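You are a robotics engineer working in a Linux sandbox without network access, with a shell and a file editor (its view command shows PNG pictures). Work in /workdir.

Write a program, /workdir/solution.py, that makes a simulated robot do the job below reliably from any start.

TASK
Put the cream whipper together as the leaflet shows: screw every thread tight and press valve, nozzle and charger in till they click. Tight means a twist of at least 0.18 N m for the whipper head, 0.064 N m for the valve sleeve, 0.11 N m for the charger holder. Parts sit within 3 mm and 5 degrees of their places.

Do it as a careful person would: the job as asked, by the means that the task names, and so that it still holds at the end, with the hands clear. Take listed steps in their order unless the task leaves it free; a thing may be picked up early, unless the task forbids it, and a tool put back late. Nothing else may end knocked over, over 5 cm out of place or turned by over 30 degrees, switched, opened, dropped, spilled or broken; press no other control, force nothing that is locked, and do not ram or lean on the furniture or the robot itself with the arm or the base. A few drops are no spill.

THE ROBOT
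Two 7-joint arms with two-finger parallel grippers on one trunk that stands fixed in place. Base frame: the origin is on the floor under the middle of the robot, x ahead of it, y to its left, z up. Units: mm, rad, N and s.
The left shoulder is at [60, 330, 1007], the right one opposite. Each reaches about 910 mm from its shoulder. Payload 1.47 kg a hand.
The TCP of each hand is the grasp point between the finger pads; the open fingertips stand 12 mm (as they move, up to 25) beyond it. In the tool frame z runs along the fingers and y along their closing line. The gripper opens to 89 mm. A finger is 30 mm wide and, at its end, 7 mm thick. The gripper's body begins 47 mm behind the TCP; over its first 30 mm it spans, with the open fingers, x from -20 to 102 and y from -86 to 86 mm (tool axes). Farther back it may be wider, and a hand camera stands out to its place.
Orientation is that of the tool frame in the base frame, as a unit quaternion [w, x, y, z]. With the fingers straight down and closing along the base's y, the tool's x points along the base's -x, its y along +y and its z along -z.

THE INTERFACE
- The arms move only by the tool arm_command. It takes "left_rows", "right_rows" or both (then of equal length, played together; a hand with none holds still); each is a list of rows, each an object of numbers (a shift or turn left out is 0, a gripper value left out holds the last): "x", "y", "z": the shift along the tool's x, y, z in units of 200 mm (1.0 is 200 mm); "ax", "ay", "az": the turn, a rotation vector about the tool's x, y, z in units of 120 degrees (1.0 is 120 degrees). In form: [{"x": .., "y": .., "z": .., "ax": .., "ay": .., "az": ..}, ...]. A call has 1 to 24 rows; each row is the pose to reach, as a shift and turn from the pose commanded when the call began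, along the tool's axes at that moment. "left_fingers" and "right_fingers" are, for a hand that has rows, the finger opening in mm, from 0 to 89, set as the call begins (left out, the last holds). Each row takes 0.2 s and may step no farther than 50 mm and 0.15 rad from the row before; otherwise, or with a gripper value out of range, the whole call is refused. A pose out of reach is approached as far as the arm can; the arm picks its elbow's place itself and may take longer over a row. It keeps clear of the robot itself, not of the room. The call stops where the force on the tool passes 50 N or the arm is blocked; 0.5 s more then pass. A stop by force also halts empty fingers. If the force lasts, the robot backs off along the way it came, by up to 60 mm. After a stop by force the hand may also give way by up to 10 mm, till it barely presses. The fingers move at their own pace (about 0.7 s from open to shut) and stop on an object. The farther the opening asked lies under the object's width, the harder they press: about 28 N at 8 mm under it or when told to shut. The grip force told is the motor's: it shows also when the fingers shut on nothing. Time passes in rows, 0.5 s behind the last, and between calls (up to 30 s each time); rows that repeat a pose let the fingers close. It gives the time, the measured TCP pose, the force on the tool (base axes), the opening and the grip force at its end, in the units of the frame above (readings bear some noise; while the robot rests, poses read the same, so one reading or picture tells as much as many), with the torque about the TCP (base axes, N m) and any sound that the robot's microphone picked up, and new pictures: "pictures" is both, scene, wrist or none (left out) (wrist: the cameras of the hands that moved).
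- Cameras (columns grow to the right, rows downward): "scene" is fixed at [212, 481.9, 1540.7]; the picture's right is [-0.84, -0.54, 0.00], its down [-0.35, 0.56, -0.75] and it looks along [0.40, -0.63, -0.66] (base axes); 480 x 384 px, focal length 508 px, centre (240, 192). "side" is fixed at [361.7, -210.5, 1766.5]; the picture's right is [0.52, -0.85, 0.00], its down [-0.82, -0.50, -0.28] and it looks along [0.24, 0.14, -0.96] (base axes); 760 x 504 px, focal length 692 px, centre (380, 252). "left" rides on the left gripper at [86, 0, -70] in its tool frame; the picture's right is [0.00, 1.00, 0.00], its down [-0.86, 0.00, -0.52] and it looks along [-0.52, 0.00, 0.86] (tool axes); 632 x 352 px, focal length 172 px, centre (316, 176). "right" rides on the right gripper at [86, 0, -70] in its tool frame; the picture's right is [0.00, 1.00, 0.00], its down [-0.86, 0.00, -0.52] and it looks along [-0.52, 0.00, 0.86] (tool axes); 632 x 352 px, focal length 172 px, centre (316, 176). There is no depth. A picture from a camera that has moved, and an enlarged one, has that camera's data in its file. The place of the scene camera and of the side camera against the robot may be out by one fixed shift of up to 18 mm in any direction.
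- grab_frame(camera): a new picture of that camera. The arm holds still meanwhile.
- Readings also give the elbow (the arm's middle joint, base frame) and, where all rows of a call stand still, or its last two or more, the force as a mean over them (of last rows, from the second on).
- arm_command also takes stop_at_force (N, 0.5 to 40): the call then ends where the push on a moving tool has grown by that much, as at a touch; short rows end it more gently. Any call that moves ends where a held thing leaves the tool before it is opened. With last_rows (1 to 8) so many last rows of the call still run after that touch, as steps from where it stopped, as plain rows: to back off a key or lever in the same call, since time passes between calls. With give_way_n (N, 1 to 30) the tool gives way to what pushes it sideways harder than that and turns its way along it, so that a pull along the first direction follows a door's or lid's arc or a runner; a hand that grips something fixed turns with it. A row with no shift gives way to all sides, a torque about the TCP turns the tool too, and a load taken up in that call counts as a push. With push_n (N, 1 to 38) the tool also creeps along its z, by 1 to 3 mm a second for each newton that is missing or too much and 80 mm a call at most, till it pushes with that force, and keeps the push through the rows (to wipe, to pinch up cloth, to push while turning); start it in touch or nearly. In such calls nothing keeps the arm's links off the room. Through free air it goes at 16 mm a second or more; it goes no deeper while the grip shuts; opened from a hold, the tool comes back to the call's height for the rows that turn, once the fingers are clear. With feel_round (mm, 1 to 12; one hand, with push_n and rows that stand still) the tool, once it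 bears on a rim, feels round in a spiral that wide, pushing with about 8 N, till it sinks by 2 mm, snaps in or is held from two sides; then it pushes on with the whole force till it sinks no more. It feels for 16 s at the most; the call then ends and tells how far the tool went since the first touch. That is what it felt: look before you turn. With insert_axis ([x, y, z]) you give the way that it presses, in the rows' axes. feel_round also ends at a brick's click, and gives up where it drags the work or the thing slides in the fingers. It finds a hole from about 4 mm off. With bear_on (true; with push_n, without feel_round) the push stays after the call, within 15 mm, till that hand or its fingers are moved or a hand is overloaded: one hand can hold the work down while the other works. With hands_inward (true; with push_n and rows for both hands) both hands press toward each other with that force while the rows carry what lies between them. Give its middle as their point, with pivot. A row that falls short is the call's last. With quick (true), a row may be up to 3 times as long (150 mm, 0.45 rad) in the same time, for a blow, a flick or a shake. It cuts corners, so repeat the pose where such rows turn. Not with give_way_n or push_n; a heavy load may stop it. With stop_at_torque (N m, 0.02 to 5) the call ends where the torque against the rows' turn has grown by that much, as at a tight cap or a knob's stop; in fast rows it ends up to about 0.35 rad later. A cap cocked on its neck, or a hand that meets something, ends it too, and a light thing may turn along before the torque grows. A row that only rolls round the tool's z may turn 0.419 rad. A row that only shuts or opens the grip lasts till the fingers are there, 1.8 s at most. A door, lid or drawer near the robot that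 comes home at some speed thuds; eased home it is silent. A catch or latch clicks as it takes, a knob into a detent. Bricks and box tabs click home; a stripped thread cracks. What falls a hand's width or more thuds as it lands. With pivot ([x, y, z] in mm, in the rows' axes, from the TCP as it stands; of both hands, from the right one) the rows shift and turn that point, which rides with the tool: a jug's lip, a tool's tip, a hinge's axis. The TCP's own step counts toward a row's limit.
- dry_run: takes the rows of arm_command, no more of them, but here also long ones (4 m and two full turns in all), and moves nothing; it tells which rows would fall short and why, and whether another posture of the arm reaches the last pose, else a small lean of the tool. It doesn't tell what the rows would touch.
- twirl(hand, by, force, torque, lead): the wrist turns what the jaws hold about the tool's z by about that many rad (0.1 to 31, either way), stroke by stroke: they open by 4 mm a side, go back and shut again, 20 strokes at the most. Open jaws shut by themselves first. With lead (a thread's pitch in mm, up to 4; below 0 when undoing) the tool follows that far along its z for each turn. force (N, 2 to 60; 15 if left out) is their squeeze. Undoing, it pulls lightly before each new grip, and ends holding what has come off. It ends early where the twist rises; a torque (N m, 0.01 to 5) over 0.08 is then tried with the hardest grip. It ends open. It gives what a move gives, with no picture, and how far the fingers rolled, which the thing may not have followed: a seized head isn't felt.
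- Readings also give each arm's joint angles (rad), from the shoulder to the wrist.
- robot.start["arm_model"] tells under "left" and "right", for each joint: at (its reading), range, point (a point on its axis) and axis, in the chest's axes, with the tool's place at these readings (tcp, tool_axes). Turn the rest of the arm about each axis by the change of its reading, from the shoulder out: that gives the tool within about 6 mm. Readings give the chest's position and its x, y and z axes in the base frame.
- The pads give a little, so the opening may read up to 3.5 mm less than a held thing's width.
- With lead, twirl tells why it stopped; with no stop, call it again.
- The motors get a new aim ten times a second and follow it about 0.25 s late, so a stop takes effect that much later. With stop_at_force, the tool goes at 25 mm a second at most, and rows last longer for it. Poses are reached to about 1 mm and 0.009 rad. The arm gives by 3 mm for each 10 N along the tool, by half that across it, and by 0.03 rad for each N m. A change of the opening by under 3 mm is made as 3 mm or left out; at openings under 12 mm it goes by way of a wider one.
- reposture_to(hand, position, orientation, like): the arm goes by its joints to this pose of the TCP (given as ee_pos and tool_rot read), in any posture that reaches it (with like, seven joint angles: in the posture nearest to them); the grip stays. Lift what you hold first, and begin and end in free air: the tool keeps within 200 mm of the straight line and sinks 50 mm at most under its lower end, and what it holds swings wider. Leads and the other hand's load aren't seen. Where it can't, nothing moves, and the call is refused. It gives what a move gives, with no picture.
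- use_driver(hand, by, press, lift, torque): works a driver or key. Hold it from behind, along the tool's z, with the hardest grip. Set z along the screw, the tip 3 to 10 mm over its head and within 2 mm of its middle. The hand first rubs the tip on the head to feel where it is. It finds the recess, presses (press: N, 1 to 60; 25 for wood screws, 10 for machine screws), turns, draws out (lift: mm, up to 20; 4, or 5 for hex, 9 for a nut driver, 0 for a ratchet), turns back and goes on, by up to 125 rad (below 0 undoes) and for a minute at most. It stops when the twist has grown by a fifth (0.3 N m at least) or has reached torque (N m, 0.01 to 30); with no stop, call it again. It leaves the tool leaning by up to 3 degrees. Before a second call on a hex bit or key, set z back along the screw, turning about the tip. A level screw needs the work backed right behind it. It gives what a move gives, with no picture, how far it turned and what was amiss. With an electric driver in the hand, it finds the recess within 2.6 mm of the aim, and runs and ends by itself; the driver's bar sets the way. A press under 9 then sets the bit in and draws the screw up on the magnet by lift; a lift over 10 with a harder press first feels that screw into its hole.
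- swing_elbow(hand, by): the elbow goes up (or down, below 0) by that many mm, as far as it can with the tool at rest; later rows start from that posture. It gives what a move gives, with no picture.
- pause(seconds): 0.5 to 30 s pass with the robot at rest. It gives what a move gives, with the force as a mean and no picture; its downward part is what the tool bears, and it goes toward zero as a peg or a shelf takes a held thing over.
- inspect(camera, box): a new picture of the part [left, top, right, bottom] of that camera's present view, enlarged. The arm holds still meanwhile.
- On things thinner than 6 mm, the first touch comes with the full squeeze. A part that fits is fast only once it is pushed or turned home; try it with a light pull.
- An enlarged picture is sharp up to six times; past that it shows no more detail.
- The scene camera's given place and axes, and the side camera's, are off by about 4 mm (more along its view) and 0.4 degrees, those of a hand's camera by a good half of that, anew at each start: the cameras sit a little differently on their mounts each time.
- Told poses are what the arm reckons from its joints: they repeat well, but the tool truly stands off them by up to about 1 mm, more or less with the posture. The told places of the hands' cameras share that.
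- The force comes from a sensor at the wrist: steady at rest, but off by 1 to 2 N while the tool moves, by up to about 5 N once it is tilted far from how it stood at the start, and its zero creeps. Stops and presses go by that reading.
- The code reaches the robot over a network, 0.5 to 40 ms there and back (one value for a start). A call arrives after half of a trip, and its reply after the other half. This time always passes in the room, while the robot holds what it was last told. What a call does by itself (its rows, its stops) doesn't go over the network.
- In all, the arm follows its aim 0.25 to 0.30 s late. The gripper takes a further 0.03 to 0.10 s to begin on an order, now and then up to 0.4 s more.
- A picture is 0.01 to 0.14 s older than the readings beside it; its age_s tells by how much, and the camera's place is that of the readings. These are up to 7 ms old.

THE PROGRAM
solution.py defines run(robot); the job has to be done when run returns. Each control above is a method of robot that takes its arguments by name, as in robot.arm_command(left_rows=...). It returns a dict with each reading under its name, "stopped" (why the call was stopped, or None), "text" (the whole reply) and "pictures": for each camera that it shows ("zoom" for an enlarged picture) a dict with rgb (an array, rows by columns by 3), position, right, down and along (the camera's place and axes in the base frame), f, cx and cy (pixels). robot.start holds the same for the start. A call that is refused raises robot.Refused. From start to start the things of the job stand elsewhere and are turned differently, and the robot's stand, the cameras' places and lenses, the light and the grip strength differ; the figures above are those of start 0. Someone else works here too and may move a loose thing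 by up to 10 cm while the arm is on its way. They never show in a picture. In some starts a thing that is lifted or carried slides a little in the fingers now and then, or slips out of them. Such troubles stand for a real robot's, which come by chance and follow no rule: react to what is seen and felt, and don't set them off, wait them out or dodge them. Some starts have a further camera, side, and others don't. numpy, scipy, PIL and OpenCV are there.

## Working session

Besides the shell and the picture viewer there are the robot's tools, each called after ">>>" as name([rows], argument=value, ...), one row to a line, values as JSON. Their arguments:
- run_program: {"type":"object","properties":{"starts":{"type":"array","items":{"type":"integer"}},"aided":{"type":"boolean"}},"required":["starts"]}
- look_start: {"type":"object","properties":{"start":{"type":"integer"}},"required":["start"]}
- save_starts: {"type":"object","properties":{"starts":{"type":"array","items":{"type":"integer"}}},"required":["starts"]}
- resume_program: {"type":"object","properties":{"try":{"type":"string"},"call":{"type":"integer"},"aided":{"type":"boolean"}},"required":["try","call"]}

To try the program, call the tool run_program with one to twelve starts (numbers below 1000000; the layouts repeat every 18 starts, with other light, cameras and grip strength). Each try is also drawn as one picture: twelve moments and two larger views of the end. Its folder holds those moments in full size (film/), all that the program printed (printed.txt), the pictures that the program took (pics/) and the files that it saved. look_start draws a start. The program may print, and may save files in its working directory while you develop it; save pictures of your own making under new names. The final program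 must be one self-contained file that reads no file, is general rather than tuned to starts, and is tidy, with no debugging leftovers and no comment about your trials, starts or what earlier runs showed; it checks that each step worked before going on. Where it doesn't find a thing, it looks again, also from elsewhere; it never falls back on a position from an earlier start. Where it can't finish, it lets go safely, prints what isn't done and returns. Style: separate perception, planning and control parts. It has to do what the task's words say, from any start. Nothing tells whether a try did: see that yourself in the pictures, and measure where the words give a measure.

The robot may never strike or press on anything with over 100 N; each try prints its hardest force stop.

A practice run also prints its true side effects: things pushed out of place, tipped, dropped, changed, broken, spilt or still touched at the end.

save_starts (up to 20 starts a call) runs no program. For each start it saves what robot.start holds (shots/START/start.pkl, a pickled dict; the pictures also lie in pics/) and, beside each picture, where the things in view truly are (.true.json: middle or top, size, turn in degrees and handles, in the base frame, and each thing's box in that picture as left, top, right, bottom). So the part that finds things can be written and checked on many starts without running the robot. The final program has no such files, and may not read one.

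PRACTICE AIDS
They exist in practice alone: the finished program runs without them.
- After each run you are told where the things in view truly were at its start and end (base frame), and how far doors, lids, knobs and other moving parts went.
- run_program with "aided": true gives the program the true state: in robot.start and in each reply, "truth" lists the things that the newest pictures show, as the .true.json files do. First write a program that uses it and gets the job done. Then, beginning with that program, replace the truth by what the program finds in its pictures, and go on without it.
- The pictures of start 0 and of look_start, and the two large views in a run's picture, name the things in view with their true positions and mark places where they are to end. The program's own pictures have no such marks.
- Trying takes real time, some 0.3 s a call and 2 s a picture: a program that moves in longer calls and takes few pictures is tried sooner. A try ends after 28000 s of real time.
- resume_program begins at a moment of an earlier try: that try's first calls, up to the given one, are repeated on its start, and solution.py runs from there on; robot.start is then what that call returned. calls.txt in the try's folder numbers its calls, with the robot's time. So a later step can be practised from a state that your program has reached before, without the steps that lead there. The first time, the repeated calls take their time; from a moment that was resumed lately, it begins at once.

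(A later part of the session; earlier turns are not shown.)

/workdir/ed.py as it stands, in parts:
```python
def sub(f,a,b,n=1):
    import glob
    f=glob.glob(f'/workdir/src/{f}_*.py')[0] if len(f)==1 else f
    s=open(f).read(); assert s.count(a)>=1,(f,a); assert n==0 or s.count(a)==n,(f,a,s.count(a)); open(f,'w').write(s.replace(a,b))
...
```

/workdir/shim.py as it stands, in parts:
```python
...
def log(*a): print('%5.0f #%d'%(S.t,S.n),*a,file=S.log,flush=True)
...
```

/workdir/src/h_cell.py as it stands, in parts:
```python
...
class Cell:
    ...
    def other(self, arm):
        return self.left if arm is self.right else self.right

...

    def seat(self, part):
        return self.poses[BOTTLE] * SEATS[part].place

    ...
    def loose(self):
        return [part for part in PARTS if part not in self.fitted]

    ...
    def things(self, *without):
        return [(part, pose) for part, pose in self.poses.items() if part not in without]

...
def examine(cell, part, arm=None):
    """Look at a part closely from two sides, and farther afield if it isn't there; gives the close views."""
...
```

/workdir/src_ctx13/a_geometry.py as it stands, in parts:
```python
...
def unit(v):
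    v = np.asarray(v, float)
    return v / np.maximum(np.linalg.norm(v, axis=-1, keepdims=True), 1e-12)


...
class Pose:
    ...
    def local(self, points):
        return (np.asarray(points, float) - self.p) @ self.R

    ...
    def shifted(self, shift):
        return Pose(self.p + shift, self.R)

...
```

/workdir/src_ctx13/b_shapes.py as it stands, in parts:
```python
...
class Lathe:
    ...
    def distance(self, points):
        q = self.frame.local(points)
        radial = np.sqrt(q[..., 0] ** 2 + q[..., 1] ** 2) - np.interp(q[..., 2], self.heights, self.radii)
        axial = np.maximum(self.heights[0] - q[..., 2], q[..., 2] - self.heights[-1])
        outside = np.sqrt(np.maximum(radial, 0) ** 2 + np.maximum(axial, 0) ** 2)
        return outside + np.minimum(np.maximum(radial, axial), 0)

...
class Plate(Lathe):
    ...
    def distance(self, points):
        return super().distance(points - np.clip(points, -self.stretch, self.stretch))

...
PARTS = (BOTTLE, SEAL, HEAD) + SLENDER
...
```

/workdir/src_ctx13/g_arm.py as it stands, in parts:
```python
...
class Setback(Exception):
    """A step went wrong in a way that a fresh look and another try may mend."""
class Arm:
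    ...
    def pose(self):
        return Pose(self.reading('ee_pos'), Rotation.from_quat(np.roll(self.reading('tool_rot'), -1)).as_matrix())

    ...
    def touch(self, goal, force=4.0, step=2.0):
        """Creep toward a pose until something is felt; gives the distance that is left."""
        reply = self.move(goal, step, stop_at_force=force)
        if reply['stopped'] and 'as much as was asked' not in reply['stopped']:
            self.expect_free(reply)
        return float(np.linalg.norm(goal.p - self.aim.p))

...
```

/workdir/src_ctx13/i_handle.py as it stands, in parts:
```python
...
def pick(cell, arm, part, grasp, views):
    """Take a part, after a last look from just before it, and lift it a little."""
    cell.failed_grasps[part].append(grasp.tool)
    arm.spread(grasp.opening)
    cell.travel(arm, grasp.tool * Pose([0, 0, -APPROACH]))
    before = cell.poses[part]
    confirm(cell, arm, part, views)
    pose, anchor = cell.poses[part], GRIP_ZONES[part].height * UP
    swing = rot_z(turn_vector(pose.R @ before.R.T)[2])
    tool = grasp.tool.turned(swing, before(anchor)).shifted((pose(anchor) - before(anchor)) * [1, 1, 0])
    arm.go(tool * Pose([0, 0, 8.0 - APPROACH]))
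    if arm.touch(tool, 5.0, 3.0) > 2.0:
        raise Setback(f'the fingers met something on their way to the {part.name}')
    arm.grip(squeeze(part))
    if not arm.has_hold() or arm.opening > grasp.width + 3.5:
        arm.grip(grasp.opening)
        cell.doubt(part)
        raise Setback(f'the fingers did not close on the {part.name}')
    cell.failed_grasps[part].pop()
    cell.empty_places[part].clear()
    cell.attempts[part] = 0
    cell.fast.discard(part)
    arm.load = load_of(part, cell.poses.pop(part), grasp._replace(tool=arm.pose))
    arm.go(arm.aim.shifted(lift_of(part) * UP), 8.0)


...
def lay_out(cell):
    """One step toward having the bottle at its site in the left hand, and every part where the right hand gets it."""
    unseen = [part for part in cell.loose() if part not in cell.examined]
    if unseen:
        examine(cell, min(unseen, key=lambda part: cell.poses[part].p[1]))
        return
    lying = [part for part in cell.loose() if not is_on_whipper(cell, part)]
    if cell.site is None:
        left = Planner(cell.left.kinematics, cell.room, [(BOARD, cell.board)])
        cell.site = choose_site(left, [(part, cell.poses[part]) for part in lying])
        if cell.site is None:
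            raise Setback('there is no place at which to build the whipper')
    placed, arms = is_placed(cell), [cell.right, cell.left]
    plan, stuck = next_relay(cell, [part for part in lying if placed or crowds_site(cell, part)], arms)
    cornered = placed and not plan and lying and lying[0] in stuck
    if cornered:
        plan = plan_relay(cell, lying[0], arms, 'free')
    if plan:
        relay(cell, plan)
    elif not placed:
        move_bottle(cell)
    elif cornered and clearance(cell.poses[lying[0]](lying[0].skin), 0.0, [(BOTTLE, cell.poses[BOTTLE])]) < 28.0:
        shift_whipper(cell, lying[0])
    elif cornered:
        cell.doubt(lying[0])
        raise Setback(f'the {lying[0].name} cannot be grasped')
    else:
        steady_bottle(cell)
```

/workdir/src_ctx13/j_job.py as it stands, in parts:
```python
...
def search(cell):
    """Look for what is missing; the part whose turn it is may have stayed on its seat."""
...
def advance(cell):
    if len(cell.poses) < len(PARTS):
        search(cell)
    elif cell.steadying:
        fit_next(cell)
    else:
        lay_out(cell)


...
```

```bash
cd /workdir; cp src_ctx13/h_cell.py src/h_cell.py; cat > e.py <<'EOF'
from ed import *
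sub('h','''    def seat(self, part):
''','''    def doubt_neighbours(self, part):
        """Have the parts looked at again that may have been pushed into the way of the fingers."""
        middle = self.poses[part](part.middle)
        self.examined -= {other for other, pose in self.things(part) if other.distance(pose.local(middle)) < 150.0}

    def seat(self, part):
''')
sub('i','''    if arm.touch(tool, 5.0, 3.0) > 2.0:
''','''    if arm.touch(tool, 5.0, 3.0) > 2.0:
        cell.doubt_neighbours(part)
''')
sub('i','''    unseen = [part for part in cell.loose() if part not in cell.examined]
    if unseen:
        examine(cell, min(unseen, key=lambda part: cell.poses[part].p[1]))
        return
    lying =''','''    lying =''')
sub('j','''    if len(cell.poses) < len(PARTS):
        search(cell)
    elif cell.steadying:
''','''    waiting = cell.loose()[1:] if cell.steadying else cell.loose()
    unseen = [part for part in waiting if part not in cell.examined]
    if len(cell.poses) < len(PARTS):
        search(cell)
    elif unseen:
        examine(cell, min(unseen, key=lambda part: cell.poses[part].p[1]))
    elif cell.steadying:
''')
EOF
python e.py; grep -n "examined" src/*.py | cut -c1-170; grep -n "def distance" -A8 src/b_shapes.py | head -70
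```

```text
src/h_cell.py:24:        self.calibrated, self.examined, self.fast = set(), set(), set()
src/h_cell.py:42:        self.examined.discard(part)
src/h_cell.py:46:        self.examined.discard(part)
src/h_cell.py:54:        self.examined -= {other for other, pose in self.things(part) if other.distance(pose.local(middle)) < 150.0}
src/h_cell.py:251:                cell.examined.add(part)
src/h_cell.py:281:        if found[0].support < SURE or on_end(part, found[0].pose) or part not in cell.examined:
src/i_handle.py:141:    cell.examined.discard(part)
src/i_handle.py:193:        cell.examined.clear()
src/i_handle.py:236:    cell.examined.discard(part)
src/j_job.py:293:            cell.examined.discard(part)
src/j_job.py:315:    unseen = [part for part in waiting if part not in cell.examined]
16:    def distance(self, points):
17-        q = self.frame.local(points)
18-        radial = np.sqrt(q[..., 0] ** 2 + q[..., 1] ** 2) - np.interp(q[..., 2], self.heights, self.radii)
19-        axial = np.maximum(self.heights[0] - q[..., 2], q[..., 2] - self.heights[-1])
20-        outside = np.sqrt(np.maximum(radial, 0) ** 2 + np.maximum(axial, 0) ** 2)
21-        return outside + np.minimum(np.maximum(radial, axial), 0)
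22-
23-    def surface(self, spacing):
24-        heights = np.union1d(self.heights, np.arange(self.heights[0], self.heights[-1], spacing))
--
53:    def distance(self, points):
54-        return super().distance(points - np.clip(points, -self.stretch, self.stretch))
55-
56-    def surface(self, spacing):
57-        points = super().surface(spacing)
58-        return points + np.sign(points) * self.stretch
59-
60-    def curves(self, eye, spacing):
61-        rows = [super().curves(eye, spacing)]
--
77:    def distance(self, points):
78-        x, y, z = (np.abs(points[..., k] - self.centre[k]) - self.half[k] for k in range(3))
79-        outside = np.sqrt(np.maximum(x, 0) ** 2 + np.maximum(y, 0) ** 2 + np.maximum(z, 0) ** 2)
80-        return outside + np.minimum(np.maximum(np.maximum(x, y), z), 0)
81-
82-    def surface(self, spacing):
83-        steps = [np.linspace(-1, 1, int(2 * half / spacing) + 2) for half in self.half]
84-        grid = np.stack(np.meshgrid(*steps), -1).reshape(-1, 3)
85-        return self.centre + self.half * grid[np.abs(grid).max(axis=1) == 1]
--
124:    def distance(self, points):
125-        return functools.reduce(np.minimum, (solid.distance(points) for solid in self.solids))
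126-
127-    def surface(self, spacing):
128-        return np.vstack([solid.surface(spacing) for solid in self.solids])
129-
130-    def hides(self, points, eye):
131-        """Which points have the thing between them and the eye, all in the thing's frame."""
132-        return self.distance(points[:, None] + self.RAY * unit(eye - points)[:, None]).min(axis=1) < -0.06
```

```bash
cd /workdir; sed -n '/#50[0-9] /,/#600/p' runs/063_start305/log.txt | cut -c1-170 | head -60; grep -E "^(51[0-9]|52[0-9]|53[0-5]) " runs/063_start305/trace.txt | cut -c1-190
```

```text
  800 #500   whipper s0.64 head at [ 586.4 -336.3  920.1] tilt0 az-92 ERR[-0.6  0.7  0.1] t0 dyaw3
  800 #500   see sleeve at [ 579.2 -320.3  947. ] tilt1 az-92 ERR[ 0.2 -0.3  1. ] t0 s1.06 [498, 500]
  800 #500   whipper s0.66 head at [ 586.4 -336.3  920.1] tilt0 az-93 ERR[-0.6  0.7  0.1] t0 dyaw2
  800 #500 >> The sleeve is fitted.
  800 #500 -
  807 #504   see nozzle at [574.2 -46.1 788.9] tilt90 az137 ERR[ 0.2 -0.1  0.9] t90 s0.93 [502, 504]
  807 #504 PICK right nozzle cost0.2 open31 lean0
  814 #509   confirm nozzle at [574.3 -46.1 788.9] tilt90 az137 ERR[ 0.3 -0.1  0.9] t90
  820 #513   holds w16.3 f22.7
  830 #516   whipper s0.14 head at [ 586.5 -336.5  920.1] tilt0 az-93 ERR[ 0.5 -0.5  0.1] t0 dyaw2
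  830 #517   inhand s0.68 nozzle at [ 574.4 -411.1  994.9] tilt0 az-62 ERR[ 0.4  3.9 -2.1] t3 moved [-3.3  0.1 -1. ] 0.0deg 517
  852 #520   lower False off [-0.8  1.4  5. ]
  855 #523   whipper s0.11 head at [ 586.5 -336.5  920.1] tilt0 az-93 ERR[ 0.5 -0.5  0.1] t0 dyaw2
  855 #524   inhand s0.68 nozzle at [ 573.9 -409.9  998.7] tilt0 az-63 ERR[-0.1  4.1 -2.3] t3 moved [ 0.   0.1 -0.2] 0.0deg 524
  878 #527   lower False off [0.  0.9 4.9]
  881 #530   whipper s0.14 head at [ 586.5 -336.5  920.1] tilt0 az-93 ERR[ 0.5 -0.5  0.1] t0 dyaw2
  881 #531   inhand s0.68 nozzle at [ 573.8 -410.3  997. ] tilt0 az-62 ERR[-0.2  3.7 -3. ] t4 moved [-0.7 -0.  -0.3] 0.0deg 531
  904 #534   lower False off [-2.3 -0.1  4.4]
  905 #535 >> Setback: the nozzle did not go onto its seat.
  905 #535 PUT [ 588.  -446.5  789. ]
  921 #540 -
  928 #546   see nozzle at [ 592.8 -446.3  789. ] tilt90 az-2 ERR[ 0.8 -0.3  1. ] t90 s0.94 [543, 546]
  928 #546 PICK right nozzle cost0.0 open31 lean0
  932 #550   confirm nozzle at [ 592.7 -446.2  789. ] tilt90 az-2 ERR[ 0.7 -0.2  1. ] t90
  938 #554   holds w17.2 f23.2
  945 #557   whipper s0.06 head at [ 586.5 -336.5  920.1] tilt0 az-93 ERR[ 0.5 -0.5  0.1] t0 dyaw1
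  945 #558   inhand s0.45 nozzle at [ 574.4 -409.3 1006.3] tilt0 az88 ERR[-0.6 -9.3  6.3] t17 moved [8.1 0.  0.2] 0.0deg 558
  945 #558 >> Setback: the nozzle cannot be fitted as it is held.
  945 #558 PUT [ 608.  -446.5  789. ]
  958 #563 -
  962 #567   see nozzle at [ 597.5 -447.3  789. ] tilt90 az-1 ERR[ 0.5 -0.3  1. ] t90 s0.95 [565, 567]
  962 #567 PICK right nozzle cost0.0 open31 lean0
  966 #571   confirm nozzle at [ 597.4 -446.6  789. ] tilt90 az-1 ERR[0.4 0.4 1. ] t90
  972 #575   holds w16.8 f20.8
  980 #578   whipper s0.11 head at [ 586.5 -336.5  920.1] tilt0 az-93 ERR[ 0.5 -0.5  0.1] t0 dyaw1
  980 #579   inhand s0.60 nozzle at [ 573.7 -410.3  997.8] tilt0 az87 ERR[-0.3  0.7 -0.2] t1 moved [-0.4  0.  -0.3] 0.1deg 579
 1000 #582   heard snap in ['push', 'lower', 'put_on']
 1000 #582   lower True off [ 0.4  1.4 -1. ]
 1003 #584 -
 1013 #590   whipper s0.64 head at [ 585.9 -335.4  920.1] tilt0 az-94 ERR[-0.1  0.6  0.1] t0 dyaw-0
 1013 #590   see nozzle at [ 577.8 -319.2  975.8] tilt2 az-94 ERR[-0.2  0.8  1.8] t2 s0.94 [587, 590]
 1013 #590   whipper s0.66 head at [ 585.9 -335.3  920.1] tilt0 az-94 ERR[-0.1  0.7  0.1] t0 dyaw0
 1013 #590 >> The nozzle is fitted.
 1013 #590 -
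 1019 #594   see charger at [ 558.2 -118.8  788.9] tilt90 az34 ERR[ 0.2  1.2 -0.1] t90 s0.97 [592, 594]
 1019 #594 PICK right charger cost0.0 open31 lean0
 1026 #599   confirm charger at [ 558.2 -119.6  788.9] tilt90 az34 ERR[ 0.2  0.4 -0.1] t90
 1032 #603   holds w18.0 f23.0
 1042 #606   whipper s0.23 head at [ 585.7 -336.1  920.1] tilt0 az-94 ERR[-0.3 -0.1  0.1] t0 dyaw0
 1042 #607   inhand s0.82 charger at [ 570.3 -439.2  987.1] tilt0 az56 ERR[ 0.3  2.8 -0.9] t0 moved [-1.3  0.   0.2] 0.1deg 607
 1054 #610   heard snap in ['push', 'lower', 'put_on']
 1054 #610   lower True off [ 0.9  1.4 -2.7]
 1056 #612 -
 1066 #618   whipper s0.65 head at [ 586.  -335.9  920.1] tilt0 az-94 ERR[-0.   0.1  0.1] t0 dyaw-0
 1066 #618   see charger at [ 575.6 -350.9  963.4] tilt3 az-94 ERR[-0.4  0.1 -0.6] t2 s0.88 [615, 618]
 1066 #618   whipper s0.66 head at [ 586.  -335.7  920.1] tilt0 az-94 ERR[0.  0.3 0.1] t0 dyaw0
 1066 #618 >> The charger is fitted.
 1066 #618 -
 1074 #624   see holder at [ 608.1 -147.   793.3] tilt90 az45 ERR[0.1 1.  0.3] t90 s0.98 [620, 622, 624]
 1074 #624 PICK right holder cost0.0 open40 lean0
510 815.1 r arm_c go<pick<fit_next p[574.6 -46.4 844. ] b137 l0 dq0.00 F[-0.1 -0.1  0.3] Tz0.040 w30.8/0.0   
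511 818.2 r arm_c touch<pick<fit_next p[574.6 -46.7 806.8] b137 l0 dq0.01 F[-0.1 -0.1  0. ] Tz0.040 w30.8/0.1   
512 819.2 r arm_c grip<pick<fit_next p[574.5 -46.8 806.8] b137 l0 dq0.01 F[-0.1 -0.1  0.2] Tz0.040 w16.3/23.0   
513 820.4 r arm_c go<pick<fit_next p[574.6 -46.9 830.6] b137 l0 dq0.01 F[ 0.   0.  -0.2] Tz0.030 w16.3/22.7   
514 827.6 r arm_c take_route<travel<put_on p[ 663.8 -410.3  900.2] b87 l38 dq0.01 F[-0.3 -0.1 -0.5] Tz0.010 w16.3/22.8   
515 829.6 r arm_c take_route<travel<put_on p[ 573.5 -428.   997.6] b87 l90 dq0.19 F[ 0.1  0.  -0.6] Tz0.030 w16.3/22.4   
518 832.8 r arm_c go<put_on<fit_next p[ 576.7 -336.4  991.5] b87 l90 dq0.24 F[-0.4  0.  -0.8] Tz-0.030 w16.3/22.6   
519 835.3 r arm_c touch<lower<put_on p[ 577.  -337.   982.2] b87 l90 dq0.24 F[-0.3 -0.2 -0.1] Tz-0.020 w16.3/22.2  the force on the tool changed by as much as was asked  
520 852.4 r arm_c push<lower<put_on p[ 576.5 -335.7  981.8] b86 l90 dq0.25 F[-0.4 -2.6  8.1] Tz-0.040 w16.3/22.2   [[-0.7, 0.8, 0.0]]
521 853.8 r arm_c go<put_on<fit_next p[ 575.4 -333.8  996.5] b87 l90 dq0.26 F[-0.2  0.  -0.9] Tz-0.020 w16.3/22.7   
522 855.2 r arm_c take_route<travel<put_on p[ 572.9 -426.7 1001.3] b87 l90 dq0.21 F[-0.2  0.2 -0.4] Tz-0.020 w16.3/22.5   
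525 858.4 r arm_c go<put_on<fit_next p[ 578.2 -337.1  991.8] b87 l90 dq0.26 F[-0.4  0.  -0.7] Tz-0.040 w16.3/22.5   
526 860.9 r arm_c touch<lower<put_on p[ 578.1 -336.9  981.8] b87 l90 dq0.26 F[-0.5  0.2  0.2] Tz-0.040 w16.3/22.6  the force on the tool changed by as much as was asked  
527 878.0 r arm_c push<lower<put_on p[ 577.3 -336.   981.7] b86 l90 dq0.27 F[ 0.1 -2.6  8.4] Tz-0.030 w16.3/22.5   [[-0.9, 0.7, 0.1]]
528 879.4 r arm_c go<put_on<fit_next p[ 577.1 -334.2  997. ] b87 l90 dq0.28 F[-0.2  0.1 -0.7] Tz-0.010 w16.3/22.0   
529 880.8 r arm_c take_route<travel<put_on p[ 573.  -426.8 1000.4] b88 l90 dq0.23 F[-0.2  0.2 -0.7] Tz-0.010 w16.3/21.9   
532 884.1 r arm_c go<put_on<fit_next p[ 577.1 -336.3  992.6] b88 l90 dq0.29 F[-0.2  0.1 -0.5] Tz-0.020 w16.3/22.8   
533 886.7 r arm_c touch<lower<put_on p[ 577.2 -336.3  981.9] b88 l90 dq0.28 F[-0.4  0.2  0.3] Tz-0.030 w16.3/22.7  the force on the tool changed by as much as was asked  
534 903.8 r arm_c push<lower<put_on p[ 575.  -336.7  981.9] b87 l90 dq0.29 F[3.3 2.  6.3] Tz-0.060 w16.3/22.0   [[-2.2, -0.7, 0.3]]
535 905.2 r arm_c go<put_on<fit_next p[ 573.7 -338.6  997.4] b87 l90 dq0.29 F[-0.5  0.4 -0.4] Tz-0.060 w16.3/22.4   
```

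```bash
cd /workdir; cat > t0.py <<'EOF'
import re,glob,numpy as np
rows=[]
for f in sorted(glob.glob('runs/05[6-9]_*/log.txt')+glob.glob('runs/06*_*/log.txt')):
    L=open(f).read().split('\n'); o=[]
    for i,l in enumerate(L):
        m=re.search(r'inhand s([\d.]+) (valve|nozzle|charger|sleeve|holder) at .* ERR\[(.*?)\] t(\d+) moved \[(.*?)\]',l)
        if m:
            e=np.array(m[3].split(),float); mv=np.array(m[5].split(),float)
            nxt=' '.join(L[i+1:i+4]); ok='lower True' in nxt.split('inhand')[0]
            rows.append((f[5:17],m[2],float(m[1]),e,mv,ok)); o.append('%s%+.1f/%+.1f%s'%(m[2][0],e[1],mv[0],'' if ok else '!'))
    if o: print(f[5:17],' '.join(o))
for n in('valve','sleeve','nozzle','charger','holder'):
    E=np.array([r[3] for r in rows if r[1]==n]); print(n,len(E),np.median(E,0),np.percentile(np.abs(E),90,axis=0), np.mean([r[5] for r in rows if r[1]==n]))
EOF
python t0.py
```

```text
056_start100 v-0.8/-1.4 s-0.2/-0.5 n-1.0/-0.6 c-1.0/-0.2 h-3.8/+0.3
056_start101 v+1.0/-1.7 s+1.1/-0.7 n+0.7/-0.2 c+1.4/-0.2 h+1.3/+0.2
056_start102 v+0.3/-0.2 s+0.6/-0.8 n+1.7/+0.1 c+1.3/-0.2 h+0.9/-0.2
056_start103 v+0.9/-0.4 s-0.3/-0.4 n-0.2/-0.1 c+1.0/-0.2 h-0.6/-0.5
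056_start105 v+1.2/-0.4 s+1.6/-0.2 n+1.5/-0.3 c+1.2/-0.2 h+1.3/-0.8
056_start106 v+1.5/-1.4 s+0.8/-0.2 n+0.2/-0.9 c+0.8/-1.6 h-0.1/+0.3
056_start107 v-0.1/-1.3 s-0.1/-0.8 n-0.1/-1.1 c+0.6/-0.3 h-0.2/-0.3
056_start108 v+0.4/-0.3 s+0.6/-0.4 n+0.0/-0.3 c+0.5/-0.2 h-0.0/-1.2
056_start98/ v+0.8/-0.8 s-0.5/-0.2 n-0.4/-0.2 c-0.7/-0.3 h-0.7/-0.7
056_start99/ v+0.6/-1.0 s+0.5/-0.2 n-1.3/+0.0 c+0.2/-0.3 h-0.5/-0.3
058_start110 v+0.6/-0.3 s+0.5/-1.7 n+3.7/-2.9 c+0.3/-0.2 h+0.1/-0.2
058_start111 v+1.1/-0.2 s-0.4/-0.4 n+0.2/-0.7 c+0.4/-0.2 h-0.3/-0.0
058_start112 v-0.6/-0.0 s+1.6/-1.1 n+0.5/-0.9 c+1.0/-0.2 h-0.7/-0.7
059_start113 v+2.0/-1.2 s+1.4/-0.7 n+1.1/-1.2 c+1.4/-1.0 h+1.6/-1.6
059_start114 v+1.0/-1.9 s+0.3/-0.5 n+0.3/-0.9 c+2.0/-0.9 h-0.2/-0.3
059_start115 v+1.4/-0.3 s+0.2/-1.5 n+0.1/-0.2 c+0.5/-0.2 h-0.4/-0.3
059_start116 v+2.2/-1.4 s+0.8/-0.3 n-0.1/-0.4 c+0.3/-0.2 h+0.2/-0.5
059_start117 v+0.9/-0.8 s-0.1/-0.4 n-0.8/-0.5 c+0.6/-0.2 h-0.9/-0.7
059_start118 v+2.0/-0.2 s+1.2/-0.5 n+35.9/+0.9
059_start119 v+0.5/+0.0 s+0.3/-0.6 n-0.5/-0.3 c+0.6/-0.2 h+1.7/-0.3
059_start120 v+2.9/-0.8 s+0.3/-1.2 n+1.8/-1.0 c+0.7/-1.3 h+0.3/-0.5
059_start121 v+0.7/-0.7 s+0.9/-0.3 n+0.1/-0.5 c+0.8/-0.2 h+0.6/-0.7
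059_start122 v+1.1/-1.0 s+0.2/-1.7 n+0.5/+0.9 c+1.1/-0.2 h-0.6/-0.4
059_start123 v+1.2/-0.8 s+0.5/-1.1 n-1.0/+0.2 c+0.5/-0.3 h-0.3/-0.2
059_start124 v+0.8/-0.4 s-1.3/-0.6 n-0.2/-0.2 c+0.4/-0.2 h-3.7/+1.3
060_start125 v+1.8/-0.7 s+0.7/-1.7 n+1.2/-0.0 c+1.7/-0.2 h+0.4/-0.8
060_start126 v+1.4/-2.4 s+0.7/-0.3 n+1.8/-2.0 c+2.0/-0.2 h+0.2/-0.7
060_start127 v-0.1/-1.7 s+1.0/-0.2 n-0.3/+0.3 c+1.3/-0.2 h+0.0/-0.7
060_start130 v+1.1/-1.4 s+1.8/-1.9 n-0.4/+0.3 c+0.5/-0.2 h-2.5/+1.3
060_start131 v+1.3/-0.5 s+0.0/-0.4 n+0.2/-0.2 c+0.5/-0.9 h+0.9/-0.4
060_start132 v+0.5/-1.1 s+0.7/-0.8 n+0.8/+0.4 c+0.5/-0.2 h-0.2/-0.3
060_start133 v+0.6/-0.6 s+0.3/-1.2 n+1.4/-0.2 c+1.9/-0.2 h+0.5/-0.2
060_start134 v+0.3/-1.7 s+0.3/-0.6 n+0.0/-0.7 c+0.9/-0.3 h+1.0/-0.5
060_start135 v+1.3/-0.4 s-0.1/-0.7 n+0.3/+0.6 c+1.1/-0.2 h+0.8/-0.5
060_start136 v+1.0/-0.9 s+1.8/-1.4 n+0.5/+0.5 c+0.8/-0.2 h+0.2/-1.0
061_start137 v+0.9/-0.6 s-0.2/-0.6
061_start138 v+0.9/-1.0 s+0.4/-0.8 n+0.2/-0.8 c+0.2/-0.2 h+0.4/-0.4
061_start139 v+1.6/-2.0 s+1.4/-1.8 n-0.0/-1.0 c+1.5/-0.2 h+0.4/-0.7
061_start140 v+1.4/-1.2 s+0.0/-0.7 n-0.1/-0.0 c+0.7/-0.2 h+0.6/-0.2
063_start303 v+1.2/-1.2 s+0.5/-0.9 n-0.0/-0.1 c+0.7/-0.2 h-0.6/-0.1
063_start305 v+2.3/-2.3 s+2.7/-1.8 n+3.9/-3.3! n+4.1/+0.0! n+3.7/-0.7! n-9.3/+8.1! n+0.7/-0.4 c+2.8/-1.3 h+2.0/-2.7
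valve 41 [ 0.   1.  -1.3] [0.8 2.  2.3] 1.0
sleeve 41 [-0.1  0.5 -0.6] [0.6 1.6 1.5] 1.0
nozzle 44 [-0.1  0.2 -0.4] [0.6 3.7 2.3] 0.9090909090909091
charger 39 [ 0.   0.7 -0.5] [0.72 1.74 1.2 ] 1.0
holder 39 [-0.1  0.1 -0.2] [0.62 1.76 0.92] 1.0
```

```bash
cd /workdir; cat >> shim.py <<'EOF'
def stale(name):
    """dev: pretend once that the fingers met something, with the nearest neighbour's place 80 mm out of date"""
    f=J.pick; todo=[name]
    def w(c,a,part,g,v):
        if todo and part.name==name and c.steadying:
            todo.pop(); m=c.poses[part].p
            o=min((q for q in c.loose() if q is not part),key=lambda q:np.linalg.norm(c.poses[q].p-m))
            d=unit((c.poses[o].p-m)*[1,1,0]); gap=np.linalg.norm(c.poses[o].p-m)
            if gap<110: c.poses[o]=c.poses[o].shifted(50*d)
            log('PRESS STALE',o.name,'%.0f'%gap); c.doubt_neighbours(part); raise Setback('injected')
        return f(c,a,part,g,v)
    J.pick=w
EOF
cat > solution.py <<'EOF'
import sys; sys.path[:0]=['/workdir']
import shim
def run(robot):
    k=int(abs(robot.start['right_ee_pos'][0]*10))%3
    shim.stale(['head','valve','sleeve'][k])
    shim.run(robot)
EOF
```

```text
(no output)
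```

>>> run_program(starts=[141,142,143,144,145,146,147,148,149,150,151,152], aided=true)

```text
start 141: the program ran to its end; ended at 1222 s after 755 calls; force stops 0; side effects: none; picture: runs/064_start141/film.png
truly, at the start (base frame, mm): whipper bottle middle [658.0, -165.0, 847.0], turned -74.0 degrees; red seal middle [557.0, -202.0, 785.0], turned 78.0 degrees; whipper head middle [514.0, -58.0, 800.0], turned 81.0 degrees; blue valve middle [676.0, -86.0, 787.0], turned 116.0 degrees; valve sleeve middle [721.0, -65.0, 791.0], turned 73.0 degrees; star nozzle middle [480.0, 21.0, 788.0], turned -178.0 degrees; cream charger middle [477.0, 102.0, 789.0], turned 48.0 degrees; charger holder middle [467.0, 197.0, 793.0], turned -86.0 degrees; whipper parts board middle [595.0, 75.0, 794.0], turned -90.0 degrees; kitchen scale tare button middle [754.0, 115.0, 799.0], slid to -0.0 (shut 0.0, open 2.0)
truly, at the end (base frame, mm): whipper bottle middle [575.0, -336.0, 847.0], turned -74.0 degrees; red seal middle [576.0, -336.0, 913.0], turned 53.0 degrees; whipper head middle [584.0, -337.0, 920.0], turned -98.0 degrees; blue valve middle [578.0, -320.0, 941.0], turned 48.0 degrees; valve sleeve middle [578.0, -320.0, 946.0], turned 133.0 degrees; star nozzle middle [578.0, -320.0, 974.0], turned -118.0 degrees; cream charger middle [574.0, -351.0, 964.0], turned -6.0 degrees; charger holder middle [574.0, -350.0, 966.0], turned -111.0 degrees
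truly, parts that move: kitchen scale tare button slides from 0 (shut) to 2 (open) mm: -0 at the start, -0 to -0 on the way, -0 at the end; blender speed dial turns from 0 (shut) to 135 (open) degrees: 0 at the start, 0 to 0 on the way, 0 at the end; pulse button slides from 0 (shut) to 3 (open) mm: -0 at the start, -0 to -0 on the way, -0 at the end

start 142: the program ran to its end; ended at 1025 s after 597 calls; force stops 0; side effects: none; picture: runs/064_start142/film.png
truly, at the start (base frame, mm): whipper bottle middle [710.0, -231.0, 847.0], turned -81.0 degrees; red seal middle [552.0, 184.0, 785.0], turned -18.0 degrees; whipper head middle [597.0, -152.0, 800.0], turned -4.0 degrees; blue valve middle [582.0, 10.0, 797.0], turned 81.0 degrees; valve sleeve middle [652.0, -39.0, 801.0], turned -2.0 degrees; star nozzle middle [509.0, 20.0, 788.0], turned -177.0 degrees; cream charger middle [614.0, 168.0, 789.0], turned 79.0 degrees; charger holder middle [513.0, -26.0, 793.0], turned 155.0 degrees; whipper parts board middle [662.0, 12.0, 794.0], turned -90.0 degrees
truly, at the end (base frame, mm): whipper bottle middle [628.0, -290.0, 847.0], turned -115.0 degrees; red seal middle [629.0, -289.0, 913.0], turned -32.0 degrees; whipper head middle [637.0, -291.0, 920.0], turned -92.0 degrees; blue valve middle [629.0, -274.0, 941.0], turned -91.0 degrees; valve sleeve middle [629.0, -274.0, 946.0], turned -85.0 degrees; star nozzle middle [629.0, -274.0, 974.0], turned -73.0 degrees; cream charger middle [628.0, -305.0, 964.0], turned -81.0 degrees; charger holder middle [628.0, -305.0, 966.0], turned -101.0 degrees
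truly, parts that move: kitchen scale tare button slides from 0 (shut) to 2 (open) mm: -0 at the start, -0 to -0 on the way, -0 at the end; blender speed dial turns from 0 (shut) to 135 (open) degrees: 0 at the start, 0 to 0 on the way, 0 at the end; pulse button slides from 0 (shut) to 3 (open) mm: -0 at the start, -0 to -0 on the way, -0 at the end

start 143: the program ran to its end; ended at 1072 s after 664 calls; force stops 0; side effects: none; picture: runs/064_start143/film.png
truly, at the start (base frame, mm): whipper bottle middle [646.0, -125.0, 847.0], turned -110.0 degrees; red seal middle [504.0, -60.0, 785.0], turned 132.0 degrees; whipper head middle [657.0, 260.0, 800.0], turned 28.0 degrees; blue valve middle [497.0, 254.0, 787.0], turned 69.0 degrees; valve sleeve middle [717.0, 5.0, 791.0], turned -164.0 degrees; star nozzle middle [571.0, -46.0, 788.0], turned 53.0 degrees; cream charger middle [558.0, -120.0, 789.0], turned -145.0 degrees; charger holder middle [502.0, 71.0, 799.0], turned 147.0 degrees; whipper parts board middle [608.0, 107.0, 794.0], turned -86.0 degrees
truly, at the end (base frame, mm): whipper bottle middle [580.0, -336.0, 847.0], turned -119.0 degrees; red seal middle [580.0, -336.0, 913.0], turned 125.0 degrees; whipper head middle [588.0, -338.0, 920.0], turned -105.0 degrees; blue valve middle [584.0, -320.0, 941.0], turned -130.0 degrees; valve sleeve middle [584.0, -320.0, 946.0], turned -120.0 degrees; star nozzle middle [584.0, -321.0, 974.0], turned -82.0 degrees; cream charger middle [576.0, -350.0, 964.0], turned -77.0 degrees; charger holder middle [576.0, -350.0, 966.0], turned -91.0 degrees
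truly, parts that move: kitchen scale tare button slides from 0 (shut) to 2 (open) mm: -0 at the start, -0 to -0 on the way, -0 at the end; blender speed dial turns from 0 (shut) to 135 (open) degrees: 0 at the start, 0 to 0 on the way, 0 at the end

start 144: the program ran to its end; ended at 1158 s after 691 calls; force stops 0; side effects: none; picture: runs/064_start144/film.png
truly, at the start (base frame, mm): whipper bottle middle [659.0, -172.0, 847.0], turned -69.0 degrees; red seal middle [489.0, -59.0, 785.0], turned 77.0 degrees; whipper head middle [666.0, -51.0, 802.0], turned -10.0 degrees; blue valve middle [707.0, 148.0, 787.0], turned 72.0 degrees; valve sleeve middle [546.0, -48.0, 791.0], turned -157.0 degrees; star nozzle middle [686.0, 213.0, 788.0], turned 165.0 degrees; cream charger middle [561.0, 47.0, 799.0], turned 178.0 degrees; charger holder middle [647.0, 53.0, 804.0], turned -111.0 degrees; whipper parts board middle [595.0, 75.0, 794.0], turned -90.0 degrees
truly, at the end (base frame, mm): whipper bottle middle [578.0, -336.0, 847.0], turned -74.0 degrees; red seal middle [577.0, -336.0, 913.0], turned 80.0 degrees; whipper head middle [587.0, -336.0, 920.0], turned -87.0 degrees; blue valve middle [577.0, -320.0, 941.0], turned -79.0 degrees; valve sleeve middle [577.0, -320.0, 946.0], turned -138.0 degrees; star nozzle middle [577.0, -320.0, 974.0], turned -111.0 degrees; cream charger middle [579.0, -351.0, 964.0], turned -99.0 degrees; charger holder middle [579.0, -351.0, 966.0], turned -74.0 degrees
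truly, parts that move: kitchen scale tare button slides from 0 (shut) to 2 (open) mm: -0 at the start, -0 to -0 on the way, -0 at the end; blender speed dial turns from 0 (shut) to 135 (open) degrees: 0 at the start, 0 to 0 on the way, 0 at the end

start 145: the program ran to its end; ended at 976 s after 595 calls; force stops 0; side effects: none; picture: runs/064_start145/film.png
truly, at the start (base frame, mm): whipper bottle middle [708.0, -292.0, 847.0], turned -96.0 degrees; red seal middle [531.0, -135.0, 785.0], turned -108.0 degrees; whipper head middle [686.0, -177.0, 800.0], turned 105.0 degrees; blue valve middle [600.0, -190.0, 787.0], turned 87.0 degrees; valve sleeve middle [693.0, 129.0, 791.0], turned 126.0 degrees; star nozzle middle [609.0, 109.0, 788.0], turned 143.0 degrees; cream charger middle [542.0, 27.0, 789.0], turned 171.0 degrees; charger holder middle [726.0, 74.0, 803.0], turned 98.0 degrees; whipper parts board middle [648.0, -33.0, 794.0], turned -91.0 degrees
truly, at the end (base frame, mm): whipper bottle middle [626.0, -292.0, 847.0], turned -92.0 degrees; red seal middle [626.0, -292.0, 913.0], turned -123.0 degrees; whipper head middle [635.0, -292.0, 920.0], turned -93.0 degrees; blue valve middle [627.0, -276.0, 941.0], turned -82.0 degrees; valve sleeve middle [627.0, -276.0, 946.0], turned -95.0 degrees; star nozzle middle [627.0, -276.0, 974.0], turned -118.0 degrees; cream charger middle [625.0, -306.0, 964.0], turned -127.0 degrees; charger holder middle [625.0, -306.0, 966.0], turned -75.0 degrees
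truly, parts that move: kitchen scale tare button slides from 0 (shut) to 2 (open) mm: -0 at the start, -0 to -0 on the way, -0 at the end; blender speed dial turns from 0 (shut) to 135 (open) degrees: 0 at the start, 0 to 0 on the way, 0 at the end

start 146: the program ran to its end; ended at 1049 s after 636 calls; force stops 0; side effects: none; picture: runs/064_start146/film.png
truly, at the start (base frame, mm): whipper bottle middle [611.0, -212.0, 847.0], turned -86.0 degrees; red seal middle [491.0, -156.0, 785.0], turned 5.0 degrees; whipper head middle [612.0, -6.0, 810.0], turned 124.0 degrees; blue valve middle [466.0, 182.0, 787.0], turned 81.0 degrees; valve sleeve middle [671.0, -85.0, 791.0], turned 152.0 degrees; star nozzle middle [465.0, 89.0, 798.0], turned -19.0 degrees; cream charger middle [553.0, 183.0, 789.0], turned -9.0 degrees; charger holder middle [660.0, 106.0, 793.0], turned -13.0 degrees; whipper parts board middle [545.0, 25.0, 794.0], turned -90.0 degrees
truly, at the end (base frame, mm): whipper bottle middle [526.0, -364.0, 847.0], turned -83.0 degrees; red seal middle [527.0, -364.0, 913.0], turned 27.0 degrees; whipper head middle [535.0, -364.0, 920.0], turned -91.0 degrees; blue valve middle [527.0, -348.0, 941.0], turned -102.0 degrees; valve sleeve middle [527.0, -348.0, 946.0], turned -102.0 degrees; star nozzle middle [527.0, -348.0, 974.0], turned -113.0 degrees; cream charger middle [526.0, -379.0, 964.0], turned -116.0 degrees; charger holder middle [526.0, -379.0, 966.0], turned -17.0 degrees; freezer door middle [618.0, 608.0, 1265.0], turned to 0.0 degrees (shut 0.0, open 112.0)
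truly, parts that move: freezer door turns from 0 (shut) to 112 (open) degrees: 0 at the start, 0 to 0 on the way, 0 at the end; kitchen scale tare button slides from 0 (shut) to 2 (open) mm: -0 at the start, -0 to -0 on the way, -0 at the end; blender speed dial turns from 0 (shut) to 135 (open) degrees: 0 at the start, 0 to 0 on the way, 0 at the end; pulse button slides from 0 (shut) to 3 (open) mm: -0 at the start, -0 to -0 on the way, -0 at the end

start 147: the program ran to its end; ended at 1026 s after 621 calls; force stops 0; side effects: none; picture: runs/064_start147/film.png
truly, at the start (base frame, mm): whipper bottle middle [711.0, -235.0, 847.0], turned -111.0 degrees; red seal middle [662.0, -58.0, 795.0], turned 132.0 degrees; whipper head middle [664.0, -138.0, 800.0], turned 89.0 degrees; blue valve middle [511.0, 136.0, 787.0], turned 127.0 degrees; valve sleeve middle [618.0, 160.0, 791.0], turned -20.0 degrees; star nozzle middle [531.0, 66.0, 788.0], turned -8.0 degrees; cream charger middle [671.0, 179.0, 789.0], turned -131.0 degrees; charger holder middle [556.0, -113.0, 794.0], turned -127.0 degrees; whipper parts board middle [645.0, 27.0, 794.0], turned -89.0 degrees
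truly, at the end (base frame, mm): whipper bottle middle [627.0, -290.0, 847.0], turned -70.0 degrees; red seal middle [626.0, -290.0, 913.0], turned -176.0 degrees; whipper head middle [635.0, -291.0, 920.0], turned -94.0 degrees; blue valve middle [628.0, -275.0, 941.0], turned -84.0 degrees; valve sleeve middle [628.0, -275.0, 946.0], turned -172.0 degrees; star nozzle middle [628.0, -275.0, 974.0], turned 62.0 degrees; cream charger middle [625.0, -305.0, 963.0], turned -85.0 degrees; charger holder middle [626.0, -305.0, 966.0], turned -109.0 degrees
truly, parts that move: kitchen scale tare button slides from 0 (shut) to 2 (open) mm: -0 at the start, -0 to -0 on the way, -0 at the end; blender speed dial turns from 0 (shut) to 135 (open) degrees: 0 at the start, 0 to 0 on the way, 0 at the end

start 148: the program ran to its end; ended at 921 s after 561 calls; force stops 0; side effects: none; picture: runs/064_start148/film.png
truly, at the start (base frame, mm): whipper bottle middle [620.0, -285.0, 847.0], turned -76.0 degrees; red seal middle [636.0, -163.0, 785.0], turned 90.0 degrees; whipper head middle [479.0, -123.0, 807.0], turned -8.0 degrees; blue valve middle [704.0, -163.0, 787.0], turned 74.0 degrees; valve sleeve middle [580.0, 22.0, 801.0], turned -10.0 degrees; star nozzle middle [510.0, 118.0, 788.0], turned 118.0 degrees; cream charger middle [541.0, -10.0, 799.0], turned 0.0 degrees; charger holder middle [487.0, -225.0, 794.0], turned -142.0 degrees; whipper parts board middle [572.0, -16.0, 794.0], turned -91.0 degrees
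truly, at the end (base frame, mm): whipper bottle middle [532.0, -365.0, 847.0], turned -78.0 degrees; red seal middle [532.0, -364.0, 913.0], turned 112.0 degrees; whipper head middle [541.0, -366.0, 920.0], turned -100.0 degrees; blue valve middle [535.0, -349.0, 941.0], turned -90.0 degrees; valve sleeve middle [535.0, -349.0, 946.0], turned -151.0 degrees; star nozzle middle [535.0, -349.0, 974.0], turned 11.0 degrees; cream charger middle [530.0, -379.0, 963.0], turned -110.0 degrees; charger holder middle [530.0, -379.0, 966.0], turned -55.0 degrees; freezer door middle [668.0, 558.0, 1265.0], turned to 0.0 degrees (shut 0.0, open 112.0)
truly, parts that move: freezer door turns from 0 (shut) to 112 (open) degrees: 0 at the start, 0 to 0 on the way, 0 at the end; kitchen scale tare button slides from 0 (shut) to 2 (open) mm: -0 at the start, -0 to -0 on the way, -0 at the end; blender speed dial turns from 0 (shut) to 135 (open) degrees: 0 at the start, 0 to 0 on the way, 0 at the end; pulse button slides from 0 (shut) to 3 (open) mm: -0 at the start, -0 to -0 on the way, -0 at the end

start 149: the program ran to its end; ended at 1147 s after 683 calls; force stops 0; side effects: none; picture: runs/064_start149/film.png
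truly, at the start (base frame, mm): whipper bottle middle [597.0, -176.0, 847.0], turned -92.0 degrees; red seal middle [518.0, -201.0, 785.0], turned -20.0 degrees; whipper head middle [630.0, 11.0, 810.0], turned -134.0 degrees; blue valve middle [631.0, 234.0, 787.0], turned 110.0 degrees; valve sleeve middle [523.0, -108.0, 791.0], turned -73.0 degrees; star nozzle middle [444.0, 79.0, 788.0], turned -178.0 degrees; cream charger middle [674.0, -72.0, 789.0], turned 147.0 degrees; charger holder middle [570.0, 236.0, 794.0], turned 71.0 degrees; whipper parts board middle [545.0, 75.0, 794.0], turned -90.0 degrees
truly, at the end (base frame, mm): whipper bottle middle [529.0, -365.0, 847.0], turned -99.0 degrees; red seal middle [530.0, -365.0, 913.0], turned -42.0 degrees; whipper head middle [538.0, -367.0, 920.0], turned -104.0 degrees; blue valve middle [533.0, -349.0, 941.0], turned -49.0 degrees; valve sleeve middle [533.0, -349.0, 946.0], turned -104.0 degrees; star nozzle middle [533.0, -349.0, 974.0], turned -128.0 degrees; cream charger middle [525.0, -379.0, 964.0], turned 132.0 degrees; charger holder middle [525.0, -379.0, 966.0], turned 125.0 degrees
truly, parts that move: kitchen scale tare button slides from 0 (shut) to 2 (open) mm: -0 at the start, -0 to -0 on the way, -0 at the end; blender speed dial turns from 0 (shut) to 135 (open) degrees: 0 at the start, 0 to 0 on the way, 0 at the end

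start 150: the program ran to its end; ended at 1186 s after 663 calls; force stops 0; side effects: none; picture: runs/064_start150/film.png
truly, at the start (base frame, mm): whipper bottle middle [670.0, -125.0, 847.0], turned -111.0 degrees; red seal middle [560.0, -31.0, 785.0], turned 66.0 degrees; whipper head middle [528.0, 120.0, 804.0], turned 134.0 degrees; blue valve middle [750.0, 128.0, 787.0], turned -7.0 degrees; valve sleeve middle [688.0, -23.0, 791.0], turned -22.0 degrees; star nozzle middle [576.0, 259.0, 788.0], turned 96.0 degrees; cream charger middle [700.0, 267.0, 789.0], turned 145.0 degrees; charger holder middle [646.0, 157.0, 803.0], turned -113.0 degrees; freezer door middle [718.0, 708.0, 1265.0], turned to 0.0 degrees (shut 0.0, open 112.0)
truly, at the end (base frame, mm): whipper bottle middle [622.0, -292.0, 847.0], turned -115.0 degrees; red seal middle [623.0, -293.0, 913.0], turned 70.0 degrees; whipper head middle [630.0, -297.0, 920.0], turned -120.0 degrees; blue valve middle [631.0, -278.0, 941.0], turned 173.0 degrees; valve sleeve middle [631.0, -278.0, 946.0], turned -136.0 degrees; star nozzle middle [631.0, -278.0, 974.0], turned -83.0 degrees; cream charger middle [615.0, -305.0, 964.0], turned -52.0 degrees; charger holder middle [615.0, -305.0, 966.0], turned 135.0 degrees
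truly, parts that move: freezer door turns from 0 (shut) to 112 (open) degrees: 0 at the start, 0 to 0 on the way, 0 at the end; kitchen scale tare button slides from 0 (shut) to 2 (open) mm: -0 at the start, -0 to -0 on the way, -0 at the end

start 151: the program ran to its end; ended at 1156 s after 964 calls; force stops 0; side effects: none; picture: runs/064_start151/film.png
truly, at the start (base frame, mm): whipper bottle middle [625.0, -49.0, 847.0], turned -75.0 degrees; red seal middle [621.0, 66.0, 793.0], turned -4.0 degrees; whipper head middle [509.0, -66.0, 800.0], turned 162.0 degrees; blue valve middle [738.0, 184.0, 787.0], turned -56.0 degrees; valve sleeve middle [461.0, 224.0, 791.0], turned 8.0 degrees; star nozzle middle [491.0, 189.0, 788.0], turned -150.0 degrees; cream charger middle [546.0, 268.0, 799.0], turned -105.0 degrees; charger holder middle [702.0, 276.0, 793.0], turned -15.0 degrees; whipper parts board middle [595.0, 175.0, 794.0], turned -90.0 degrees
truly, at the end (base frame, mm): whipper bottle middle [576.0, -335.0, 847.0], turned -75.0 degrees; red seal middle [576.0, -334.0, 913.0], turned -66.0 degrees; whipper head middle [585.0, -336.0, 920.0], turned -97.0 degrees; blue valve middle [743.0, 178.0, 787.0], turned -57.0 degrees; valve sleeve middle [545.0, 18.0, 791.0], turned -90.0 degrees; star nozzle middle [607.0, -2.0, 788.0], turned -69.0 degrees; cream charger middle [605.0, -63.0, 789.0], turned -90.0 degrees; charger holder middle [605.0, -120.0, 794.0], turned -90.0 degrees
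truly, parts that move: kitchen scale tare button slides from 0 (shut) to 2 (open) mm: -0 at the start, -0 to -0 on the way, -0 at the end; blender speed dial turns from 0 (shut) to 135 (open) degrees: 0 at the start, 0 to 0 on the way, 0 at the end; pulse button slides from 0 (shut) to 3 (open) mm: -0 at the start, -0 to -0 on the way, -0 at the end

start 152: the program ran to its end; ended at 1106 s after 672 calls; force stops 0; side effects: none; picture: runs/064_start152/film.png
truly, at the start (base frame, mm): whipper bottle middle [657.0, -213.0, 847.0], turned -80.0 degrees; red seal middle [575.0, 6.0, 791.0], turned 95.0 degrees; whipper head middle [742.0, -81.0, 806.0], turned 175.0 degrees; blue valve middle [661.0, 90.0, 797.0], turned 51.0 degrees; valve sleeve middle [742.0, -169.0, 791.0], turned -178.0 degrees; star nozzle middle [553.0, 181.0, 788.0], turned 74.0 degrees; cream charger middle [581.0, -121.0, 789.0], turned -98.0 degrees; charger holder middle [677.0, 172.0, 794.0], turned 178.0 degrees; whipper parts board middle [671.0, 26.0, 794.0], turned -95.0 degrees
truly, at the end (base frame, mm): whipper bottle middle [624.0, -292.0, 847.0], turned -82.0 degrees; red seal middle [625.0, -292.0, 913.0], turned 37.0 degrees; whipper head middle [633.0, -293.0, 920.0], turned -98.0 degrees; blue valve middle [627.0, -276.0, 941.0], turned -109.0 degrees; valve sleeve middle [627.0, -276.0, 946.0], turned -101.0 degrees; star nozzle middle [627.0, -276.0, 974.0], turned -74.0 degrees; cream charger middle [622.0, -306.0, 963.0], turned -71.0 degrees; charger holder middle [623.0, -306.0, 966.0], turned -114.0 degrees
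truly, parts that move: kitchen scale tare button slides from 0 (shut) to 2 (open) mm: -0 at the start, -0 to -0 on the way, -0 at the end; blender speed dial turns from 0 (shut) to 135 (open) degrees: 0 at the start, 0 to 0 on the way, 0 at the end
```

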